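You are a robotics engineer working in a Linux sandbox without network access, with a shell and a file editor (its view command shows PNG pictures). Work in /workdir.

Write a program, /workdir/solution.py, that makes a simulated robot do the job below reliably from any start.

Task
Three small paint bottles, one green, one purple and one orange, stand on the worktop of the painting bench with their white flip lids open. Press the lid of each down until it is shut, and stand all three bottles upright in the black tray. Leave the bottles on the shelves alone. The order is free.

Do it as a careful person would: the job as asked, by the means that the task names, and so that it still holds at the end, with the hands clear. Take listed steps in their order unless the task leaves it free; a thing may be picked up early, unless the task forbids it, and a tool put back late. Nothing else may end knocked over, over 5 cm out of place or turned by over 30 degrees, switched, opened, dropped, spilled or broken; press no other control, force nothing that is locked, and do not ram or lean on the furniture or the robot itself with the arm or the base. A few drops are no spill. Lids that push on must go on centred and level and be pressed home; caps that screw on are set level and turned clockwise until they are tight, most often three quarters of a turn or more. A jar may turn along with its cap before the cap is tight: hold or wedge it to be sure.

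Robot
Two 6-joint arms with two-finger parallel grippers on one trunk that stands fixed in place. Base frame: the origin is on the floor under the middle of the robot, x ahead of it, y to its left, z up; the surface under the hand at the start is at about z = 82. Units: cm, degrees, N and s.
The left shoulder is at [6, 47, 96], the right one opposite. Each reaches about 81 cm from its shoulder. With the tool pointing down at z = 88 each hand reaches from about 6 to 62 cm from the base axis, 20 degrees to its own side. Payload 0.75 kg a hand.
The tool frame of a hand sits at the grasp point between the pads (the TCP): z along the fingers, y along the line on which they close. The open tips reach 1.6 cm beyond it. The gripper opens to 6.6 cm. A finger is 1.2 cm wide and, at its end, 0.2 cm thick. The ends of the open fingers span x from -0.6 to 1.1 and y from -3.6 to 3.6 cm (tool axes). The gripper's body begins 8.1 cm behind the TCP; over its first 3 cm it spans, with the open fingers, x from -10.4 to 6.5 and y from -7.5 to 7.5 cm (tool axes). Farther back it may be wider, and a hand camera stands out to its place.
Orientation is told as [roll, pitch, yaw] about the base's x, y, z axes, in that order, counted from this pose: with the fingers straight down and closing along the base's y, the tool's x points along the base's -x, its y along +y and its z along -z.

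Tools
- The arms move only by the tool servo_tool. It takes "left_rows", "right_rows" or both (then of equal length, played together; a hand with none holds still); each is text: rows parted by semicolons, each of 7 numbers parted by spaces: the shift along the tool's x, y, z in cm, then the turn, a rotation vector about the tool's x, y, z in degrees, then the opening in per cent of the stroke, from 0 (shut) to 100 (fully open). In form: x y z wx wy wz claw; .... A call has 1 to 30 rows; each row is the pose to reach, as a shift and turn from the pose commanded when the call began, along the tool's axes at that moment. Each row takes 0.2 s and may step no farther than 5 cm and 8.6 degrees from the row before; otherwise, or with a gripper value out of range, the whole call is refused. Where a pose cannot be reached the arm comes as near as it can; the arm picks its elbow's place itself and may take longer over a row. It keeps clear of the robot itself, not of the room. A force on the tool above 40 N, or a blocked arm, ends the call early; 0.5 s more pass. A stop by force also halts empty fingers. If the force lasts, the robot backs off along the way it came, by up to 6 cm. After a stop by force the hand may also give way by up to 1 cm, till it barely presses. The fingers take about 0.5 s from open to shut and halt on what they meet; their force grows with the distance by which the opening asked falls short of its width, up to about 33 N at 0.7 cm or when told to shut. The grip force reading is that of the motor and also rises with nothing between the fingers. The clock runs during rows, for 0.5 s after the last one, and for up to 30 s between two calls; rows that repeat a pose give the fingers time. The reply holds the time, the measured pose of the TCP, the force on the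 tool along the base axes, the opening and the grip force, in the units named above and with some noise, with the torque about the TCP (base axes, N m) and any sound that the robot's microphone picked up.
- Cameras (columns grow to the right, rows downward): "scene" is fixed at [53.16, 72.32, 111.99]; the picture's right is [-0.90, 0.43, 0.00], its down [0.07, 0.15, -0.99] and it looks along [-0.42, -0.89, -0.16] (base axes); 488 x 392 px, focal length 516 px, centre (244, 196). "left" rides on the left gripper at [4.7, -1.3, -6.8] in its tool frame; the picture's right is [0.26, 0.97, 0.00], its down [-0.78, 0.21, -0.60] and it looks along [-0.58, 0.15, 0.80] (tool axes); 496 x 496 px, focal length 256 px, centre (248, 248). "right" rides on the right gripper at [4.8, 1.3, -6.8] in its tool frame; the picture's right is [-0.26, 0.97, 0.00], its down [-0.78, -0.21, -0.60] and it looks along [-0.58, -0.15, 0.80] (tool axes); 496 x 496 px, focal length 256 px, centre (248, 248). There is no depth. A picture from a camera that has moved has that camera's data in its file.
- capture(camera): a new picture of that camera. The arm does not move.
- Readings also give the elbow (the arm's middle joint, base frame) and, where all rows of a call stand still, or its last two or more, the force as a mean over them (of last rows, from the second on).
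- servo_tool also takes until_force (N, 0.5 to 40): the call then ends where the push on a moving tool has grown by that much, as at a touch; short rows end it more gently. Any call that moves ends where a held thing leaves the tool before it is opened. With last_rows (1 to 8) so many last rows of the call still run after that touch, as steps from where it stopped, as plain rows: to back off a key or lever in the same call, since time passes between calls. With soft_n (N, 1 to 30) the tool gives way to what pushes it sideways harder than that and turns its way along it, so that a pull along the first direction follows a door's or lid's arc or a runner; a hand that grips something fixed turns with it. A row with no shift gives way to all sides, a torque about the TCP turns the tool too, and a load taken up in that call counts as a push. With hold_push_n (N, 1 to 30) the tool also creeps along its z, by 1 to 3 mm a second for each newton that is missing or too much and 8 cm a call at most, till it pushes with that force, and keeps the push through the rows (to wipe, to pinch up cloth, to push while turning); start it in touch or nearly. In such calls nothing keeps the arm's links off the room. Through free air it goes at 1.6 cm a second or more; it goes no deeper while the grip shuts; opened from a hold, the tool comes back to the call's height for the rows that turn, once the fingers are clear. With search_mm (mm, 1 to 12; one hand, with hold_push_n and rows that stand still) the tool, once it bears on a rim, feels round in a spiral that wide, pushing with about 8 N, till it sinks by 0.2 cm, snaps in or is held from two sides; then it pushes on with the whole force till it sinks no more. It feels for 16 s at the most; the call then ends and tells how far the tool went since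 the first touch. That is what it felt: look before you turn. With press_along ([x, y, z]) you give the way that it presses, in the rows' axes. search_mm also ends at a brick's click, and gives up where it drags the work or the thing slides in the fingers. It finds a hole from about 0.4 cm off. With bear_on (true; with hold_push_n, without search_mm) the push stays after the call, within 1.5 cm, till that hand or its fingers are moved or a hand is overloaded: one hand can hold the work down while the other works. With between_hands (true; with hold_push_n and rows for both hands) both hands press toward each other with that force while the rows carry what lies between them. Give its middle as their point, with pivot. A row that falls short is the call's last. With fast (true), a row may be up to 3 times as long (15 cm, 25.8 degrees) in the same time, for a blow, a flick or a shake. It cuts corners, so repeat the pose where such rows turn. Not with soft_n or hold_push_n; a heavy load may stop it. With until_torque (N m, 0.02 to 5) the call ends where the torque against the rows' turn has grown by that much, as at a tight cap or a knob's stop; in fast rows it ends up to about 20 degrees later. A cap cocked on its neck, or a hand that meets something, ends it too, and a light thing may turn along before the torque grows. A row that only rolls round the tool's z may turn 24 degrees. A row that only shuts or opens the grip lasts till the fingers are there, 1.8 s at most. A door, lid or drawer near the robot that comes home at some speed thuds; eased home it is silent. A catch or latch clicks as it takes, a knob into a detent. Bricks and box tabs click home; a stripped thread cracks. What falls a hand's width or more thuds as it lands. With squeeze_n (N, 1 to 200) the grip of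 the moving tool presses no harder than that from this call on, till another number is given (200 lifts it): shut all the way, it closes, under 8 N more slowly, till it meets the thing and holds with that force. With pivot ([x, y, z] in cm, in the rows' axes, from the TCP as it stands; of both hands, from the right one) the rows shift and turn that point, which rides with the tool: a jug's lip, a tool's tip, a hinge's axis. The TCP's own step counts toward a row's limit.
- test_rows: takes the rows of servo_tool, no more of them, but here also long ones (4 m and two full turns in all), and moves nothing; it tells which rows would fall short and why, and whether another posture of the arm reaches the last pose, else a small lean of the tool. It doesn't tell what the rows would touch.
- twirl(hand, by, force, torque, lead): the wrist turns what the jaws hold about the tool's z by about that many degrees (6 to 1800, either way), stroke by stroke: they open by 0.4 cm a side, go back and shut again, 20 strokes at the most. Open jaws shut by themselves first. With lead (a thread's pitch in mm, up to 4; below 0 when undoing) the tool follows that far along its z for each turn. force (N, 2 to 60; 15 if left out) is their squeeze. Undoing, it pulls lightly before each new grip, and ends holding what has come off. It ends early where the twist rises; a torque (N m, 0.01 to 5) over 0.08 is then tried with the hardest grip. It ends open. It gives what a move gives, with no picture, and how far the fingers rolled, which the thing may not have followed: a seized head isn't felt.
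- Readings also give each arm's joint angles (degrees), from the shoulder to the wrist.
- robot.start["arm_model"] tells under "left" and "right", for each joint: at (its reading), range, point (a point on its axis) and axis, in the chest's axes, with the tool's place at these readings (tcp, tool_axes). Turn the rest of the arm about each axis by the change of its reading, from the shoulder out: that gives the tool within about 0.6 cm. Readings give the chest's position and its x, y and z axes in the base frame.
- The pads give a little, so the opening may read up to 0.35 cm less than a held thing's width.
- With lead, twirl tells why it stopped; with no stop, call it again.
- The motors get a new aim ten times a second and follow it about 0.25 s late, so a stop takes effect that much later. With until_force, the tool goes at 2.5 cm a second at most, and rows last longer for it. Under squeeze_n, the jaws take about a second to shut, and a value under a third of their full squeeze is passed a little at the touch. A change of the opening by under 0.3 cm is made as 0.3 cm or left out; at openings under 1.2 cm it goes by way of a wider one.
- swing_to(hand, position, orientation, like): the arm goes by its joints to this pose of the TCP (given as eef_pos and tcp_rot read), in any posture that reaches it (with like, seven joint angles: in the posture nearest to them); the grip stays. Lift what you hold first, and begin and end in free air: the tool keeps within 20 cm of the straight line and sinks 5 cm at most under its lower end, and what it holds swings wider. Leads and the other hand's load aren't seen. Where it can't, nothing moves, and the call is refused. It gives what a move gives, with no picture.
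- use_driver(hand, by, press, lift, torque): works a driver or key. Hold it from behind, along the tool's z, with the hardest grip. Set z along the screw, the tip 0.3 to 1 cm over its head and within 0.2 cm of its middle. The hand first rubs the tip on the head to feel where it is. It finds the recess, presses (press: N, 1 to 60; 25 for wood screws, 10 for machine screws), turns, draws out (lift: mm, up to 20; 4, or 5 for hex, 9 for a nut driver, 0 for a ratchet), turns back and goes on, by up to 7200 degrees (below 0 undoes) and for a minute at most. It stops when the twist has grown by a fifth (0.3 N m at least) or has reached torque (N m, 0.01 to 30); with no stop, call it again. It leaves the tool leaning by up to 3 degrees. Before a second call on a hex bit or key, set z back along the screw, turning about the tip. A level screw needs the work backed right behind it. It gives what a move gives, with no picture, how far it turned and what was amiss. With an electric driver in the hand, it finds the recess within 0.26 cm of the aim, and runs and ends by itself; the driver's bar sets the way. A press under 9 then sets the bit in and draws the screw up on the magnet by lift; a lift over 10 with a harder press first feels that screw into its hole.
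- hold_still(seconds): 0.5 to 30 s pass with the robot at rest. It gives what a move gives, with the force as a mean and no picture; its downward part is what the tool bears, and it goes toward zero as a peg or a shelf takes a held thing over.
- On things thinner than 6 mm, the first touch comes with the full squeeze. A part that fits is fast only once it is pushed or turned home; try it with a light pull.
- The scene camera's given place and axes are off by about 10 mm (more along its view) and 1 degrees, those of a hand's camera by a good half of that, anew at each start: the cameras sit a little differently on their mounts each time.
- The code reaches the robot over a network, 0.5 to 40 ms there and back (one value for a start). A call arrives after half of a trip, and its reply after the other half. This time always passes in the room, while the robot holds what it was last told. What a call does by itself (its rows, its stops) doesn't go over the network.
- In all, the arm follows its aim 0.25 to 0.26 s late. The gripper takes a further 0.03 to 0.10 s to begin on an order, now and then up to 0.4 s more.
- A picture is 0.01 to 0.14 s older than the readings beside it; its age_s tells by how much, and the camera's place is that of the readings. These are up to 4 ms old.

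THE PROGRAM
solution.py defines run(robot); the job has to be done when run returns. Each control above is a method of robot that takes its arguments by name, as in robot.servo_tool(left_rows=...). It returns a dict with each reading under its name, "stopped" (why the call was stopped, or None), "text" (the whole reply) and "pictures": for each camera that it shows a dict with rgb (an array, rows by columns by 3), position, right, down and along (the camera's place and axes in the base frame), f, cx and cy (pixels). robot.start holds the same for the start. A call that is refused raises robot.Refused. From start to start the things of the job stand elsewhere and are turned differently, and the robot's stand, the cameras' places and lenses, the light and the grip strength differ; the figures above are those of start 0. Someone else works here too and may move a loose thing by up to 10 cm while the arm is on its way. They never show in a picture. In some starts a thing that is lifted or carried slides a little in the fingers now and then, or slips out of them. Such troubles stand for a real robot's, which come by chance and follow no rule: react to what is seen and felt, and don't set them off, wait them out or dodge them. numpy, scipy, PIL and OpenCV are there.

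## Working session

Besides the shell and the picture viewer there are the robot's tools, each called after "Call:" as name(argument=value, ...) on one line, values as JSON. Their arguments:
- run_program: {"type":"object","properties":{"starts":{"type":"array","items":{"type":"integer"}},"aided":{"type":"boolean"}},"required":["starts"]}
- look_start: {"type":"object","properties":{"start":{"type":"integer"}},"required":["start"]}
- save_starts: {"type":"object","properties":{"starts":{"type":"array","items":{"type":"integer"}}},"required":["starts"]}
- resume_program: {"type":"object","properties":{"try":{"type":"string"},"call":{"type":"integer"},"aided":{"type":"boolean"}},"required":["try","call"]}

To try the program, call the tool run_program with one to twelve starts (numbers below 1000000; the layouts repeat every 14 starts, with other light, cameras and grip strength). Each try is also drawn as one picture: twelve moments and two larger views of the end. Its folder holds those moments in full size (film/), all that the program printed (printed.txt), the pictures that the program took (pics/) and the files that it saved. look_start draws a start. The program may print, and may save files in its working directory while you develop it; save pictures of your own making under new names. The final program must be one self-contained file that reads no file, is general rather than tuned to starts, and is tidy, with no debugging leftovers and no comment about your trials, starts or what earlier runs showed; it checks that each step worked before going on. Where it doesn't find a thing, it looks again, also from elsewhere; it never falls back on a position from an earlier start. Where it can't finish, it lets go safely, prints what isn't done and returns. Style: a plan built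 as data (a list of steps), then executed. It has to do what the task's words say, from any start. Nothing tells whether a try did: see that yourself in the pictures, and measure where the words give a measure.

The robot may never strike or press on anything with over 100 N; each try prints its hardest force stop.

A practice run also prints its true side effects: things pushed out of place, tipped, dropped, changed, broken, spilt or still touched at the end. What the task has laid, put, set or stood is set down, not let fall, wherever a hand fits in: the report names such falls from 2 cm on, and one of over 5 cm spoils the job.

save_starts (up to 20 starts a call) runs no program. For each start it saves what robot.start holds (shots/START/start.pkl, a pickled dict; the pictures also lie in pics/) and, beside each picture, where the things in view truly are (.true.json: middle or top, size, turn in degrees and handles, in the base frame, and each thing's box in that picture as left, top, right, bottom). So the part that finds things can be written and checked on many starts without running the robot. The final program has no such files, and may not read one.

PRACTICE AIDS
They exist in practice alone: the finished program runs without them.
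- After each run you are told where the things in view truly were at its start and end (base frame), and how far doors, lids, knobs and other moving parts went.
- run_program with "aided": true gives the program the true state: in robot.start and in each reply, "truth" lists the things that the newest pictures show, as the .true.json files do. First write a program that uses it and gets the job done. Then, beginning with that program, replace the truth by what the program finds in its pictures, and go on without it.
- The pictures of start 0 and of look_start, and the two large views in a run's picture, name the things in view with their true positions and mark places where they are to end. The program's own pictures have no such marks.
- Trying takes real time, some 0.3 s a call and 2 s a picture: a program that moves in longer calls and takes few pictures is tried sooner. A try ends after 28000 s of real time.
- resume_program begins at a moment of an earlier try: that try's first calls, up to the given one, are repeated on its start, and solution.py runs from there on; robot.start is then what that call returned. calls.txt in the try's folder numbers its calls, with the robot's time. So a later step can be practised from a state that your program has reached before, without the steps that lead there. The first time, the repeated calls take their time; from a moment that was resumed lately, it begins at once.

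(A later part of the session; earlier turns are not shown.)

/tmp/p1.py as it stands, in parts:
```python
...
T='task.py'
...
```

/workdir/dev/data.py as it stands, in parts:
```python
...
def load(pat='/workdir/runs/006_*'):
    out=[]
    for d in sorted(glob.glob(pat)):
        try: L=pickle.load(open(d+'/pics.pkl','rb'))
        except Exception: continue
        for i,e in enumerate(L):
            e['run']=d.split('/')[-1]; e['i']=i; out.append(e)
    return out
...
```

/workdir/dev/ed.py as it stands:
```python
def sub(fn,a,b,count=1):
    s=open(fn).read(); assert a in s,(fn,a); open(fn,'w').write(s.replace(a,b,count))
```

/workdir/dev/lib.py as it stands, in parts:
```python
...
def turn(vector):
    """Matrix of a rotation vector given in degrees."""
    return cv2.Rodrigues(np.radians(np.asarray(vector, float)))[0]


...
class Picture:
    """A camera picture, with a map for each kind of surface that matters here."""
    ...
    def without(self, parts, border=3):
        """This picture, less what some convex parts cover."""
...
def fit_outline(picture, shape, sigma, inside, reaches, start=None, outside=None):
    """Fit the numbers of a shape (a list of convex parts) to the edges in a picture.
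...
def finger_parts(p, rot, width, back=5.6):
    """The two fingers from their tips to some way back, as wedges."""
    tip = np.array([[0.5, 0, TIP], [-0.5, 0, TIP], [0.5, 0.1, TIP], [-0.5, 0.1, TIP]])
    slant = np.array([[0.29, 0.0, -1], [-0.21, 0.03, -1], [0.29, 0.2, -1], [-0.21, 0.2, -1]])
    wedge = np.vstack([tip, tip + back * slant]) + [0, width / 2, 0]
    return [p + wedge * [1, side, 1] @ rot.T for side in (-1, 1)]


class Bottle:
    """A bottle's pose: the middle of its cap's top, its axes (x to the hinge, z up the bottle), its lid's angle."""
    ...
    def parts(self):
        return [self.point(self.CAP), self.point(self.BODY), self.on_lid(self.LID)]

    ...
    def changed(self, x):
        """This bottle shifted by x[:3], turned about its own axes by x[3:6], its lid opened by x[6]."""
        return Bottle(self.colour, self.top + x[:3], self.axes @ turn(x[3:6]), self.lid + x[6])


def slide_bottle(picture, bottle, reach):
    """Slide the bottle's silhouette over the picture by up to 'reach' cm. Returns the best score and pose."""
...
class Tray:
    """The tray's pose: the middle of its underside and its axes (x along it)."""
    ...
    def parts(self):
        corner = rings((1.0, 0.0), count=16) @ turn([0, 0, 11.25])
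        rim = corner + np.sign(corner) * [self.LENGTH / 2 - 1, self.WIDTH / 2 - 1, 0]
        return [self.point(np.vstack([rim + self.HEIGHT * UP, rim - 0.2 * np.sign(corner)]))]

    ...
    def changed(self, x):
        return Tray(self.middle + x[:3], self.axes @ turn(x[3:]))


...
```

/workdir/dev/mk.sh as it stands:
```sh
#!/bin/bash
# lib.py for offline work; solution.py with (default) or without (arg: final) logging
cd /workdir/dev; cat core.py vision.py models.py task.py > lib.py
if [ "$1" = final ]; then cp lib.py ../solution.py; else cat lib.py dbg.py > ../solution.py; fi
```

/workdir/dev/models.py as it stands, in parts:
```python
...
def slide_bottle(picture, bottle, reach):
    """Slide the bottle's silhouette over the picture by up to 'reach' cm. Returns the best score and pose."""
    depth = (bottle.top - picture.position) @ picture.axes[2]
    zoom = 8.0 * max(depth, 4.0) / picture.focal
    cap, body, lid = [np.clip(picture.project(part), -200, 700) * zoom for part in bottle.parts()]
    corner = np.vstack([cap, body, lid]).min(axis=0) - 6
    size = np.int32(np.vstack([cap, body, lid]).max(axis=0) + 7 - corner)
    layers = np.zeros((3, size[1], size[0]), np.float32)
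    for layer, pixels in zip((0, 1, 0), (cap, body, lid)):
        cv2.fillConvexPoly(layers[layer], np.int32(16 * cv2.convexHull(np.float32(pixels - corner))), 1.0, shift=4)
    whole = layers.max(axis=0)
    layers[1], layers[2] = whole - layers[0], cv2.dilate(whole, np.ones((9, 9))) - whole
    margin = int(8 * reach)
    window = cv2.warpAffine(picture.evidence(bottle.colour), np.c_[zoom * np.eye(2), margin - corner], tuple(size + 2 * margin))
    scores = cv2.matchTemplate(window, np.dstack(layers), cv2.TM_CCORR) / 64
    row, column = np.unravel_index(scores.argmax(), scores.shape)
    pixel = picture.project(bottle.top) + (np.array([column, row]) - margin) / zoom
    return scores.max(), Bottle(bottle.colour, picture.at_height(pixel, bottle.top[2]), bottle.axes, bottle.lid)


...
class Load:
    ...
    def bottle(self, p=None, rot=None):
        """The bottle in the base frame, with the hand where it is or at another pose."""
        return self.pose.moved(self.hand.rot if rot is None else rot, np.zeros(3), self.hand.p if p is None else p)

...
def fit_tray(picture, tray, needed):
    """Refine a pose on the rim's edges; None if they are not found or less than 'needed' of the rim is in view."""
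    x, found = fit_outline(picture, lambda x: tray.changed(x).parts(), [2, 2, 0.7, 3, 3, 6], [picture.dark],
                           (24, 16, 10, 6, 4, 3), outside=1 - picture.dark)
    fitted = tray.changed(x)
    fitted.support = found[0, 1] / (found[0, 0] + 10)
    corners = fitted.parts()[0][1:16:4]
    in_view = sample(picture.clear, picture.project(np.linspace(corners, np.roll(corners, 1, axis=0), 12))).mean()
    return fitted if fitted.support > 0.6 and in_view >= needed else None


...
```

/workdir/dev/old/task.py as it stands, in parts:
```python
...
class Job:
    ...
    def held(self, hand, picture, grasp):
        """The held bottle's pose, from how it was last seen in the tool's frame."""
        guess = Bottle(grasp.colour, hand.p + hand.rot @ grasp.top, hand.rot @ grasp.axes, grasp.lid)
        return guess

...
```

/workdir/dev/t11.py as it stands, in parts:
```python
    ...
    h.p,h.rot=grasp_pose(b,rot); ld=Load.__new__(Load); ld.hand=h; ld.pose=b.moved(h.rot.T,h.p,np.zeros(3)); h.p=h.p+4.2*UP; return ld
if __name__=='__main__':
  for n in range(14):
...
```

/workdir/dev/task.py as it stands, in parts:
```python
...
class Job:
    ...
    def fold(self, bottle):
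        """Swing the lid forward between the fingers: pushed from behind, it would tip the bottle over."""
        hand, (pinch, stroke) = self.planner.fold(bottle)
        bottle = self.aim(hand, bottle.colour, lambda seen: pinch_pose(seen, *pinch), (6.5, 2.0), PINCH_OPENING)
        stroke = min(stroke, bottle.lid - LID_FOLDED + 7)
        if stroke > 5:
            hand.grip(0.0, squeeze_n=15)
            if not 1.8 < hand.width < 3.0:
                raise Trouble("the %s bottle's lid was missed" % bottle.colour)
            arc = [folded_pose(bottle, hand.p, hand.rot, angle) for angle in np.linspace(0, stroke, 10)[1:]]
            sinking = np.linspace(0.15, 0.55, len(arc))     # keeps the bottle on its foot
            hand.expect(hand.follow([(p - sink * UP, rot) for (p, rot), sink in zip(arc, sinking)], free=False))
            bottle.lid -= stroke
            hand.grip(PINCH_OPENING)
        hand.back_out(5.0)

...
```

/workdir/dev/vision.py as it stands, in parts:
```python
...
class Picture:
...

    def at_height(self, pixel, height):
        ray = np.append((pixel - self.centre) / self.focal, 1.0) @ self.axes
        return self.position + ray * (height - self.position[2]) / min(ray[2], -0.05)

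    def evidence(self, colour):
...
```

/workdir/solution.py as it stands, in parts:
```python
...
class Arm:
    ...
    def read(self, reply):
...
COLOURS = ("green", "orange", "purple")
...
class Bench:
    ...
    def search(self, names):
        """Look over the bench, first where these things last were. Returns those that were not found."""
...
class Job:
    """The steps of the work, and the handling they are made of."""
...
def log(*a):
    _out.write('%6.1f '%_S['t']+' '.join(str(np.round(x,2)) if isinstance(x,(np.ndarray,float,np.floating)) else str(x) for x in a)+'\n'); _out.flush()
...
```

```bash
cd /workdir/runs/010_start3; grep -v 'find_' log.txt | sed -n '/ 29.7 >> shut_lid/,/ 54.0 >> recover/p' | cut -c1-200; cd /workdir/dev; cat show.py; cat t13.py; python show.py 010_start3 full 7 8 9 60
```

```text
  29.7 >> shut_lid  green
  29.7 >> fold  <green [45.   8.7 90.5] h-126 lid101 tilt0>
  29.7    fold  <green [45.   8.7 90.5] h-126 lid101 tilt0> -> (left ([ 0 15 15] 29.5)) 0.1s
  36.1       . l [40.87  6.54 98.83] [15.5, 15.1, -124.7] w 4.81 f [3.0, -5.1, 6.3]  lid 100.0 btl [44.2, 8.6, 86.5] tilt 0 h -125.0 
  36.9       . l [40.87  6.54 98.81] [15.5, 15.2, -124.7] w 4.81 f [2.9, -5.0, 6.5]  lid 100.0 btl [44.2, 8.6, 86.5] tilt 0 h -125.0 
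  36.9    track  pic7 green 3.0 -> <green [44.8  8.5 91.2] h-125 lid102 tilt0> 0.1s
  38.6       . l [42.65  6.74 95.36] [15.0, 14.6, -123.9] w 4.81 f [-0.3, -0.4, 4.7]  lid 100.0 btl [44.2, 8.6, 86.5] tilt 0 h -125.0 
  39.5       . l [42.54  6.52 95.22] [15.3, 14.8, -124.5] w 4.81 f [9.7, -13.1, 4.3]  lid 100.0 btl [44.2, 8.6, 86.5] tilt 0 h -125.0 
  40.5       . l [42.52  6.86 94.96] [14.8, 15.0, -124.5] w 4.81 f [14.5, -22.4, 1.4]  lid 100.0 btl [44.2, 8.6, 86.5] tilt 0 h -125.0 
  41.4       . l [42.47  6.81 94.99] [14.8, 15.0, -124.6] w 4.81 f [-3.6, 7.1, -7.0]  lid 100.0 btl [44.2, 8.6, 86.5] tilt 0 h -125.0 
  41.4    track  pic8 green 1.5 -> <green [44.6  8.2 91.2] h-126 lid100 tilt0> 0.1s
  42.7       . l [43.08  6.56 93.55] [15.8, 14.7, -124.1] w 4.81 f [2.3, -3.6, 6.4]  lid 100.0 btl [44.2, 8.6, 86.5] tilt 0 h -125.0 
  43.6       . l [43.07  6.65 93.3 ] [15.2, 14.8, -124.3] w 4.81 f [-12.0, 17.6, -3.4]  lid 100.0 btl [44.2, 8.6, 86.5] tilt 0 h -125.0 
  46.1       . l [43.1   6.66 93.27] [15.1, 14.6, -124.4] w 2.4 f [-3.2, 5.0, 2.8]  lid 100.0 btl [44.2, 8.6, 86.5] tilt 0 h -125.0 
  48.7       . l [43.92  7.59 93.41] [15.0, -14.9, -124.3] w 2.38 f [16.8, -15.7, 0.9]  lid 92.1 btl [44.0, 7.0, 87.1] tilt 21 h -124.0 
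  50.2       . l [43.88  7.59 93.45] [15.0, -15.0, -124.4] w 4.78 f [15.7, -15.4, -0.5]  btl [44.4, 10.6, 83.6] tilt 90 h -119.0 
  52.0       . l [43.58  9.45 98.58] [15.5, -15.1, -124.2] w 4.78 f [-0.8, 0.3, -9.7]  btl [43.3, 11.2, 83.6] tilt 90 h 61.0 
  52.0 >> fold  <green [44.6  8.2 91.2] h-126 lid70 tilt0>
  52.0    fold  <green [44.6  8.2 91.2] h-126 lid70 tilt0> -> (left ([ 0  5 15] 28.2)) 0.1s
  54.0    track  pic9 green 3.0 -> None 0.1s
  54.0 !! fold the green bottle is not where it was
  54.0 !! shut_lid the green bottle is not where it was
  54.0 >> recover 
import sys,pickle
sys.path.insert(0,'/workdir/dev')
from data import *
from lib import *
# show.py RUN zoom/full n n n ...
run=sys.argv[1]; mode=sys.argv[2]; L=pickle.load(open('/workdir/runs/%s/pics.pkl'%run,'rb')); ims=[]
for n in map(int,sys.argv[3:]):
    e=L[n]; P=Picture(e['pic'],e['corr'])
    if mode=='full': M=np.array([[1.,0,0],[0,1,0]]); size=496
    else:
        fs=[f for f in e['fits'] if len(f[1])==3]
        c=P.project(fs[-1][1][0].mean(0)) if fs else np.array([248,120]); M=np.array([[2.5,0,160-2.5*c[0]],[0,2.5,190-2.5*c[1]]]); size=320
    im=cv2.warpAffine(e['pic']['rgb'],M,(size,size),flags=cv2.INTER_CUBIC)
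    for name,parts in (e['fits'] if mode=='full' else fs[-1:]):
        for part,col in zip(parts,((255,0,0),(0,255,255),(0,0,255))):
            cv2.polylines(im,[np.int32(cv2.convexHull(np.float32(np.clip(P.project(part),-2000,2000)*M[0,0]+M[:,2]))*16)],True,col,1,cv2.LINE_AA,4)
    ims.append(label(im,'pic%d t=%.0f'%(n,e['t'])))
sheet(ims,cols=min(len(ims),4 if mode=='full' else 6))
from lib import *
import glob,re,pickle
np.set_printoptions(suppress=True,linewidth=170,precision=1)
class R: pass
rows=[]
for d in sorted(glob.glob('/workdir/runs/00[78]_*')):
    n=int(d.split('start')[1]); r=R(); r.start=pickle.load(open('/workdir/shots/%d/start.pkl'%n,'rb')); H={s[0]:Hand(r,s) for s in('left','right')}
    for l in open(d+'/log.txt'):
        m=re.search(r'\. ([lr]) \[(.*?)\] \[(.*?)\] w \S+ f \[(.*?)\]',l)
        if m:
            p=np.array(m[2].split(),float); ro,pi,ya=eval(m[3]); f=np.array(eval(m[4])); h=H[m[1]]; q=h.kin.solve(p,tool_axes(ya,pi,ro))
            if q is not None: rows.append((q[2],np.linalg.norm(f),h.distance(p),q[4],n))
rows=np.array(rows)
for a in range(14,130,6):
    s=rows[(rows[:,0]>=a)&(rows[:,0]<a+6)]
    if len(s): print(a,len(s),'f max %.0f p90 %.0f'%(s[:,1].max(),np.percentile(s[:,1],90)),'dist %.0f-%.0f'%(s[:,2].min(),s[:,2].max()),sorted(set(s[s[:,1]>24,4])))
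print(H['l'].kin.limits, H['l'].kin.upper,H['l'].kin.fore,H['l'].kin.hand,H['l'].kin.home,H['l'].kin.home_triangle)
```

View /workdir/view/a.png

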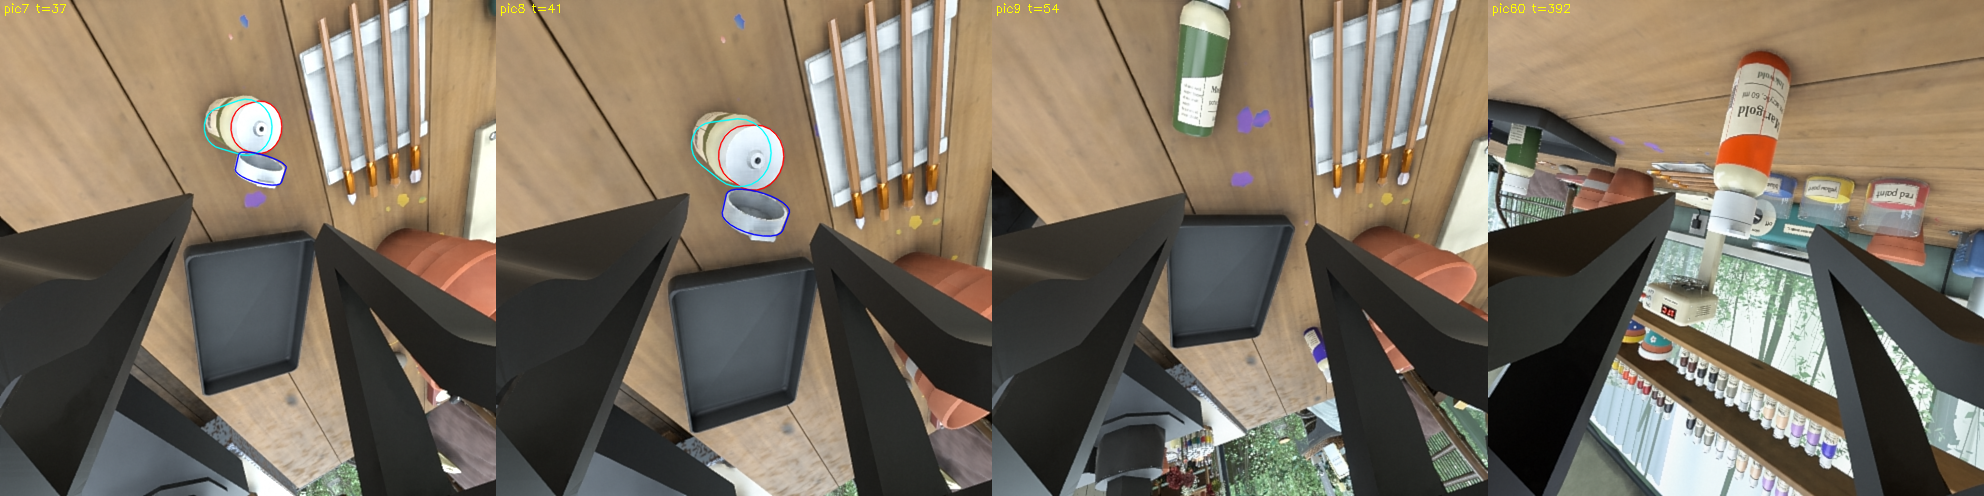

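```bash
cd /workdir/dev; grep -v 'find_' ../runs/010_start3/log.txt | grep -v '   \. ' | cut -c1-170 | sed -n '151,220p'; grep -h 'record_tray\|clear_in' ../runs/010_*/log.txt | cut -c1-110;  python show.py 010_start3 full 5 23 50 64
```

```text
 444.9 >> put_in_tray  orange
 444.9 >> carry  <orange [36.5 28.5 90.6] h-178 lid-0 tilt0> 
 444.9    carry  <orange [36.5 28.5 90.6] h-178 lid-0 tilt0>  -> (left R(yaw-16 lean50)) 1.4s
 444.9 >> pick  left <orange [36.5 28.5 90.6] h-178 lid-0 tilt0> R(yaw-16 lean50)
 453.4    track  pic68 orange 3.0 -> None 0.0s
 453.4 !! pick the orange bottle is not where it was
 453.4 !! carry the orange bottle is not where it was
 453.4 !! put_in_tray the orange bottle is not where it was
 453.4 >> recover 
 456.6 >> search  (tray green orange purple)
 480.3 >> make_ready  orange
 480.3 >> inspect  orange
 486.5    track  pic72 orange 3.0 -> <orange [37.1 28.4 91. ] h32 lid-0 tilt0> 0.0s
 486.5 >> shut_lid  orange
 486.5 >> put_in_tray  orange
 486.5 >> carry  <orange [37.1 28.4 91. ] h32 lid-0 tilt0> 
 486.5    carry  <orange [37.1 28.4 91. ] h32 lid-0 tilt0>  -> (left R(yaw-61 lean40)) 0.7s
 486.5 >> pick  left <orange [37.1 28.4 91. ] h32 lid-0 tilt0> R(yaw-61 lean40)
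 491.7    track  pic73 orange 3.0 -> <orange [35.5 27.5 90.5] h31 lid0 tilt0> 0.0s
 492.9    track  pic74 orange 3.0 -> <orange [35.7 27.3 90.5] h31 lid0 tilt0> 0.0s
 495.7    track  pic75 orange 1.5 -> <orange [36.1 26.7 90.6] h29 lid-0 tilt0> 0.0s
 496.7    track  pic76 orange 1.5 -> <orange [35.9 27.  90.8] h28 lid0 tilt0> 0.0s
 502.3    load pic78 slip [ 0.   -0.05 -0.62] match 0.96 <orange [35.8 27.1 95.1] h28 lid0 tilt1>
 509.8    load pic79 slip [-0.04 -0.05  0.  ] match 0.96 <orange [43.7 -8.  95.8] h18 lid0 tilt1>
 509.8    track  pic79 green 2.0 -> None 0.0s
 509.8    track  pic79 purple 2.0 -> None 0.0s
 509.8    clear_in_tray  pic79 [43.4 -8.  82.4] -> True 0.1s
 509.8 >> set_down  [43.4 -8.  82.4] R(yaw-71 lean40)
 521.9 >> confirm  orange
 521.9 >> inspect  orange
 530.4    track  pic80 orange 3.0 -> <orange [43.8 -7.6 92.1] h1 lid-0 tilt0> 0.0s
 530.4 >> confirm  green
 530.4 >> inspect  green
 535.3    track  pic81 green 3.0 -> <green [36.3 -8.8 91.8] h155 lid-0 tilt0> 0.0s
 535.3 >> confirm  purple
 535.3 >> inspect  purple
 537.8    track  pic82 purple 3.0 -> <purple [ 32.7 -16.3  91.8] h15 lid-0 tilt0> 0.0s
 537.8 >> confirm  orange
 537.8 >> inspect  orange
 540.7    track  pic83 orange 3.0 -> <orange [43.4 -8.1 91.8] h-1 lid-0 tilt0> 0.0s
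  16.7    record_tray  pic4 <tray [35.1 -0.6 82.6] 92 s0.88> -> None 0.0s
  25.6    record_tray  pic6 <tray [34.8  1.1 82.4] 93 s0.82> -> None 0.0s
  87.8    record_tray  pic16 <tray [35.2  0.7 82.2] 93 s0.90> -> None 0.0s
  87.8    clear_in_tray  pic16 [35.2 -5.2 82.4] -> True 0.0s
 168.9    record_tray  pic28 <tray [35.3  0.7 82. ] 92 s0.85> -> None 0.0s
 168.9    clear_in_tray  pic28 [35.2  0.7 82.4] -> True 0.1s
 244.8    record_tray  pic40 <tray [35.3 -0.1 82.1] 92 s0.92> -> None 0.0s
 244.8    clear_in_tray  pic40 [35.   7.  82.4] -> True 0.1s
  17.3    record_tray  pic4 <tray [38.4 -1.6 81.3] 82 s0.80> -> None 0.0s
  23.0    record_tray  pic5 <tray [37.9 -1.3 82. ] 83 s0.91> -> None 0.0s
  30.0    record_tray  pic6 <tray [37.9 -2.2 81.7] 81 s0.86> -> None 0.0s
  89.8    record_tray  pic16 <tray [38.2 -2.  82. ] 82 s0.90> -> None 0.0s
  89.8    clear_in_tray  pic16 [37.9 -2.2 82.4] -> True 0.0s
 177.1    record_tray  pic28 <tray [37.8 -1.6 82.1] 83 s0.92> -> None 0.0s
 177.1    clear_in_tray  pic28 [37.3 -8.3 82.4] -> True 0.0s
 256.4    record_tray  pic41 <tray [37.9 -2.  81.8] 81 s0.91> -> None 0.0s
 256.4    clear_in_tray  pic41 [38.6  4.7 82.4] -> True 0.1s
  17.1    record_tray  pic4 <tray [36.  -9.1 80.4] 127 s0.76> -> None 0.0s
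  22.8    record_tray  pic5 <tray [35.3 -7.9 83.3] 125 s0.89> -> None 0.0s
  84.7    record_tray  pic16 <tray [35.3 -8.4 82. ] 123 s0.61> -> None 0.0s
  84.7    clear_in_tray  pic16 [ 38.9 -13.1  82.4] -> True 0.0s
 166.7    record_tray  pic30 <tray [34.2 -9.2 81.7] 126 s0.74> -> None 0.0s
 166.7    clear_in_tray  pic30 [35.3 -8.4 82.4] -> True 0.1s
 252.8    clear_in_tray  pic43 [30.5 -4.2 82.4] -> True 0.1s
  17.0    record_tray  pic4 <tray [31.5 -5.  81.6] 88 s0.67> -> None 0.0s
  22.7    record_tray  pic5 <tray [32.6 -4.9 82.6] 82 s0.76> -> None 0.0s
  30.0    record_tray  pic6 <tray [31.1 -5.3 82.8] 89 s0.79> -> None 0.0s
  49.1    record_tray  pic10 <tray [31.9 -4.9 82.2] 82 s0.77> -> None 0.0s
 106.4    record_tray  pic20 <tray [31.2 -5.2 82.1] 82 s0.80> -> None 0.0s
 106.4    clear_in_tray  pic20 [ 31.1 -11.1  82.4] -> True 0.0s
 210.8    clear_in_tray  pic36 [31.2 -5.2 82.4] -> True 0.1s
 299.8    record_tray  pic49 <tray [30.8 -5.9 81.6] 88 s0.62> -> None 0.0s
 299.8    clear_in_tray  pic49 [32.   1.  82.4] -> True 0.1s
  22.3    record_tray  pic5 <tray [ 35.9 -10.4  82.1] 70 s0.91> -> None 0.0s
 135.5    clear_in_tray  pic23 [ 33.7 -16.3  82.4] -> True 0.0s
 196.8    record_tray  pic32 <tray [ 37.2 -11.6  79.6] 65 s0.82> -> None 0.0s
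 239.3    record_tray  pic38 <tray [ 38.3 -12.1  80.3] 66 s0.89> -> None 0.0s
 312.0    record_tray  pic50 <tray [ 38.2 -12.5  81.4] 65 s0.82> -> None 0.0s
 312.0    clear_in_tray  pic50 [36.6 -9.  82.4] -> True 0.1s
 509.8    clear_in_tray  pic79 [43.4 -8.  82.4] -> True 0.1s
  23.2    record_tray  pic5 <tray [35.7 -6.3 80.8] 64 s0.91> -> None 0.0s
  97.5    record_tray  pic17 <tray [35.5 -7.3 82.2] 67 s0.68> -> None 0.0s
  97.5    clear_in_tray  pic17 [35.7 -6.3 82.4] -> True 0.0s
 184.2    record_tray  pic29 <tray [35.8 -6.8 82.5] 65 s0.90> -> None 0.0s
 184.2    clear_in_tray  pic29 [35.3 -0.4 82.4] -> True 0.1s
 269.3    record_tray  pic41 <tray [36.  -6.1 81.6] 64 s0.88> -> None 0.0s
 269.3    clear_in_tray  pic41 [ 33.2 -12.5  82.4] -> True 0.1s
```

View /workdir/view/a.png

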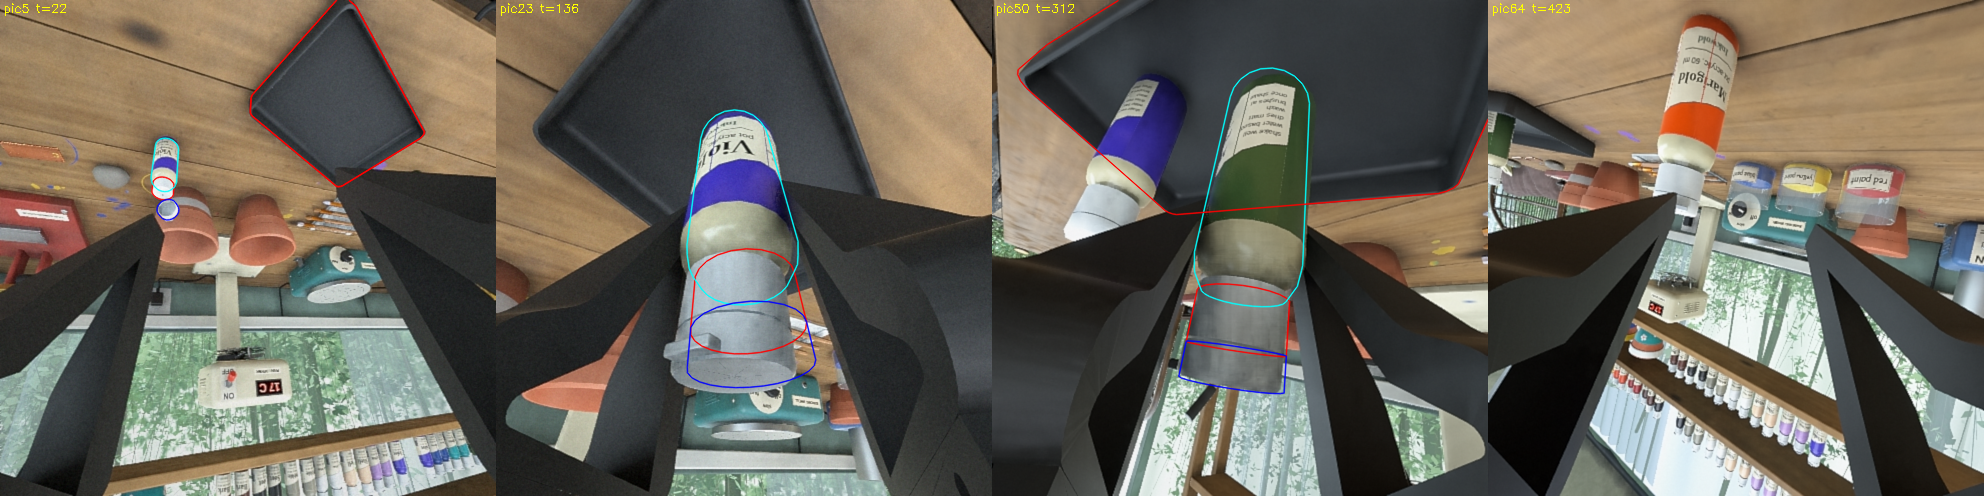

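```bash
cd /workdir/dev; cat > t14.py <<'EOF'
from lib import *
import pickle,lib
np.set_printoptions(suppress=True,linewidth=170,precision=2)
def pic(run,n,cache={}):
    if run not in cache: cache.clear(); cache[run]=pickle.load(open('/workdir/runs/%s/pics.pkl'%run,'rb'))
    e=cache[run][n]; return Picture(e['pic'],e['corr']).without(finger_parts(e['p'],e['rot'],e['width'],back=7.5)),e
if __name__=='__main__':
  for n,top in ((59,[37.4,29,91]),(60,[35.3,26.6,90.8]),(64,[37.5,28.6,91.4]),(68,[36.5,28.5,90.6])):
    P,e=pic('010_start3',n); b=Bottle('orange',top,np.eye(3),0)
    s,b2=slide_bottle(P,b,3.0); print(n,s,b2.top)
    body=np.maximum(P.pale,P.paint['orange'])
    x,found=fit_outline(P,lambda x:b2.changed(x).parts(),[1,1,.8,3.5,3.5,12,.1],[P.pale,body,P.pale],(7,5,4,3,3)); print(x,found.tolist(),b2.changed(x).top)
  P,e=pic('010_start3',23); T=Tray([35.9,-10.4,82],turn([0,0,70]))
  V=P.without(e['fits'][0][1],14)
  for reaches in ((24,16,10,6,4,3),(48,32,20,12,6,4,3),(64,40,24,16,10,6,4,3)):
    x,found=fit_outline(V,lambda x:T.changed(x).parts(),[2,2,.7,3,3,6],[V.dark],reaches,outside=1-V.dark); print(reaches,x,found,T.changed(x).middle)
EOF
python t14.py
```

```text
59 10.805288 [34.14 28.21 91.  ]
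[ 1.17 -1.58 -0.15 -1.41 -2.2  -2.24  0.  ] [[14.0, 11.478879724995252], [137.0, 103.22336922292271], [14.0, 11.195355787873268]] [35.3  26.64 90.85]
60 10.899459 [38.59 24.23 90.8 ]
[-0.32  0.37  0.24 -0.6   1.23 -0.45 -0.  ] [[16.0, 6.048817059266895], [112.0, 35.439567488684744], [23.0, 15.62263120962202]] [38.27 24.6  91.04]
64 13.121561 [32.53 30.25 91.4 ]
[ 0.63 -0.23 -0.19  2.41 -0.74 -1.89  0.  ] [[29.0, 11.847688564475364], [131.0, 36.7034027864519], [24.0, 12.11400682154922]] [33.16 30.02 91.21]
68 9.690797 [51.24 22.68 90.6 ]
[-0.24  1.13  0.14 -1.76  0.45  0.44 -0.  ] [[10.0, 4.815315596706626], [64.0, 14.752843742349812], [14.0, 4.004296871438394]] [51.01 23.8  90.74]
(24, 16, 10, 6, 4, 3) [ 0.84 -1.4   0.45 -0.44 -0.68 -1.82] [[130.    39.41]] [ 36.74 -11.8   82.45]
(48, 32, 20, 12, 6, 4, 3) [ 1.42 -1.8  -0.14  2.11 -1.16 -1.58] [[134. 133.]] [ 37.32 -12.2   81.86]
(64, 40, 24, 16, 10, 6, 4, 3) [ 1.42 -1.8  -0.14  2.12 -1.17 -1.58] [[134. 133.]] [ 37.32 -12.2   81.86]
```

```bash
cd /workdir/dev; grep -n at_height core.py vision.py models.py task.py; cat > /tmp/p2.py <<'EOF'
import sys; sys.path.insert(0,'/workdir/dev')
from ed import sub
sub('vision.py','''    def at_height(self, pixel, height):
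        ray = np.append((pixel - self.centre) / self.focal, 1.0) @ self.axes
        return self.position + ray * (height - self.position[2]) / min(ray[2], -0.05)
''','''    def nearest_at(self, pixel, point):
        """The place seen at a pixel that is nearest to a point whose height is better known than the rest."""
        ray = np.append((pixel - self.centre) / self.focal, 1.0) @ self.axes
        weighted = ray * [1, 1, 10]
        return self.position + ray * (weighted @ (point - self.position)) / (weighted @ ray)
''')
sub('models.py','picture.at_height(pixel, bottle.top[2])','picture.nearest_at(pixel, bottle.top)')
sub('models.py','(24, 16, 10, 6, 4, 3), outside','(48, 32, 20, 12, 6, 4, 3), outside')
sub('task.py','np.linspace(0.15, 0.55, len(arc))','np.linspace(0.3, 1.2, len(arc))')
EOF
python /tmp/p2.py; ./mk.sh; python t14.py; cat x1.py; cat t10.py
```

```text
vision.py:88:    def at_height(self, pixel, height):
models.py:95:    return scores.max(), Bottle(bottle.colour, picture.at_height(pixel, bottle.top[2]), bottle.axes, bottle.lid)
59 10.805288 [34.97 27.2  90.86]
[ 0.36 -0.6  -0.02 -1.23 -2.07 -1.55  0.  ] [[14.0, 11.672079265117645], [136.0, 102.28265511758102], [14.0, 11.21890938282013]] [35.33 26.61 90.84]
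60 10.899459 [35.63 26.59 91.12]
[-0.05 -0.14 -0.06 -1.07 -2.3   2.75  0.  ] [[21.0, 12.6086345911026], [134.0, 94.14226534061976], [28.0, 23.343225616075628]] [35.58 26.45 91.06]
64 13.121561 [34.73 27.48 90.85]
[ 0.64 -0.83 -0.07 -0.88 -1.65 -2.39  0.  ] [[21.0, 18.922012254595757], [141.0, 108.14754024845413], [13.0, 11.348631304524027]] [35.37 26.64 90.79]
68 9.690797 [37.29 26.74 91.95]
[-0.43  0.04  0.12  0.54 -4.47 -2.02 -0.  ] [[18.0, 15.77249950170517], [119.0, 91.01686159039895], [28.0, 24.662710784800634]] [36.86 26.78 92.07]
(24, 16, 10, 6, 4, 3) [ 0.84 -1.4   0.45 -0.44 -0.68 -1.82] [[130.    39.41]] [ 36.74 -11.8   82.45]
(48, 32, 20, 12, 6, 4, 3) [ 1.42 -1.8  -0.14  2.11 -1.16 -1.58] [[134. 133.]] [ 37.32 -12.2   81.86]
(64, 40, 24, 16, 10, 6, 4, 3) [ 1.42 -1.8  -0.14  2.12 -1.17 -1.58] [[134. 133.]] [ 37.32 -12.2   81.86]

def _plan(self):
    return [(step,c) for c in COLOURS for step in (self.make_ready,self.shut_lid)]
Job.plan=_plan
ROUNDS=1
_r3=Arm.read
def _read3(self,reply):
    _r3(self,reply)
    if 2.0<self.width<2.8: log('TEXT',[l for l in reply['text'].split('\n') if not l.startswith(('left_','right_','chest','time','truth'))][:4])
Arm.read=_read3
from lib import *
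import pickle,json,glob
np.set_printoptions(suppress=True,linewidth=170,precision=1)
st=pickle.load(open('/workdir/shots/0/start.pkl','rb'))
k=Kinematics(st['arm_model']['left'],np.array(st['chest position'])); print(k.limits,k.upper,k.fore,k.hand,k.shoulder)
L={}
for n in range(14):
    T={}
    for f in glob.glob('/workdir/shots/%d/**/*.true.json'%n,recursive=True):
        j=json.load(open(f)); j=j if isinstance(j,list) else j.get('things',j)
        for t in j:
            c=t.get('centre',t.get('top',t.get('middle')))
            T[t['name']+str(c)]=(t['name'],c,t.get('size'),t.get('yaw'))
    L[n]=list(T.values())
    print(n,[(t[1][:2],t[3]) for t in L[n] if 'bottle' in t[0] and t[1][2]<88],[(t[1][:2],t[3]) for t in L[n] if 'tray' in t[0]][:1],[(t[0][:9],t[1][:2],t[2][0]) for t in L[n] if t[2] and len(t[2])>2 and t[1][0]<56 and abs(t[1][1])<60 and 81<t[1][2]<95 and t[2][2]>2.6 and not any(w in t[0] for w in('bottle','brush','tray'))])
pickle.dump(L,open('/tmp/layouts.pkl','wb'))
```

```bash
cd /workdir/dev; cat > x1.py <<'EOF'

def _plan(self):
    return [(step,c) for c in COLOURS for step in (self.make_ready,self.shut_lid)]
Job.plan=_plan
ROUNDS=1
EOF
./mk.sh; cat x1.py >> ../solution.py
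cat > folds.py <<'EOF'
import sys,glob,re
import numpy as np
def near(l,p):
    best=None
    for m in re.finditer(r'(?:lid (\S+) )?btl \[(.*?)\] tilt (\d+)',l):
        c=np.array(eval(m[2])); d=np.hypot(*(c[:2]-p[:2]))
        if best is None or d<best[0]: best=(d,m[1],c,int(m[3]))
    return best
for d in sorted(glob.glob('/workdir/runs/%s*'%sys.argv[1])):
    L=open(d+'/log.txt').read().split('\n')
    for i,l in enumerate(L):
        if '>> fold' in l:
            j=i+1
            while j<len(L) and '>>' not in L[j]: j+=1
            blk=L[i:j]; held=[n for n,x in enumerate(blk) if re.search(r' w 2\.[2-6]',x)]
            p=np.array(re.search(r'\[(.*?)\]',l)[1].split(),float)
            s=d.split('/')[-1][4:]+' '+l.split('<')[1][:3]+' '+re.sub(' +',' ',blk[1].split('->')[-1].rsplit(')',1)[0])
            if held and near(blk[held[0]],p):
                a,b,c=near(blk[held[0]],p),near(blk[held[-1]],p),near(blk[held[-1]+1],p)
                s+=' lid %s>%s tilt %d>%d up %.1f shift %.1f'%(a[1],c[1],b[3],c[3],b[2][2]-a[2][2],np.hypot(*(c[2]-a[2])[:2]))
                s+=' fz %.0f'%(eval(re.search(r'f (\[.*?\])',blk[held[-1]])[1])[2]-eval(re.search(r'f (\[.*?\])',blk[held[-1]+1])[1])[2])
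            print(s)
EOF
python folds.py 010 | head -20
```

```text
start1 pur  (right ([ 0 10 0] 27.8) lid 100.0>71.9 tilt 1>0 up 0.0 shift 0.2 fz 0
start1 pur  (right ([ 0 10 0] 30.3) lid 73.8>40.8 tilt 1>0 up 0.0 shift 0.1 fz 3
start1 ora  (left ([ 0 15 0] 28.7) lid 100.1>73.2 tilt 1>0 up 0.0 shift 0.1 fz 7
start1 ora  (left ([ 0 15 0] 29.4) lid 73.2>23.3 tilt 1>0 up 0.1 shift 0.1 fz 4
start1 gre  (left ([0 5 0] 28.4) lid 100.0>71.2 tilt 1>0 up 0.0 shift 0.1 fz 2
start1 gre  (left ([0 5 0] 27.8) lid 71.1>41.6 tilt 1>0 up 0.0 shift 0.1 fz 2
start11 ora  (left ([ 0 15 0] 28.7) lid 101.0>72.4 tilt 0>0 up -0.1 shift 0.1 fz 11
start11 ora  (left ([ 0 15 0] 30.3) lid 72.4>21.5 tilt 2>0 up 0.0 shift 0.1 fz 10
start11 pur  (right ([0 5 0] 28.6) lid 100.4>70.9 tilt 1>0 up 0.0 shift 0.2 fz 2
start11 pur  (right ([0 5 0] 28.3) lid 71.4>42.2 tilt 0>0 up 0.0 shift 0.1 fz 4
start11 gre  (left ([180 35 0] 28.0) lid 100.1>72.6 tilt 0>0 up -0.1 shift 0.1 fz -2
start11 gre  (left ([180 35 0] 29.7) lid 73.0>46.5 tilt 4>0 up 0.0 shift 0.6 fz 6
start12 pur  (right ([ 0 15 0] 28.1) lid 100.1>69.9 tilt 1>0 up 0.0 shift 0.0 fz 5
start12 pur  (right ([ 0 15 0] 30.1) lid 70.5>36.6 tilt 2>0 up 0.0 shift 0.1 fz 6
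start12 gre  (left ([ 0 15 0] 27.8) lid 100.5>32.5 tilt 1>0 up 0.0 shift 0.5 fz 4
start12 gre  (left ([ 0 15 0] 30.6)
start12 ora  (left ([ 0 15 0] 28.6) lid 100.2>71.4 tilt 1>0 up 0.0 shift 0.1 fz 4
start12 ora  (left ([ 0 15 0] 29.4) lid 71.3>36.3 tilt 0>0 up 0.0 shift 0.0 fz 7
start13 pur  (right ([ 0 15 0] 27.9) lid 100.1>71.6 tilt 1>0 up 0.0 shift 0.1 fz 4
start13 pur  (right ([ 0 15 0] 31.6) lid 71.6>37.6 tilt 2>0 up 0.1 shift 0.0 fz 5
```

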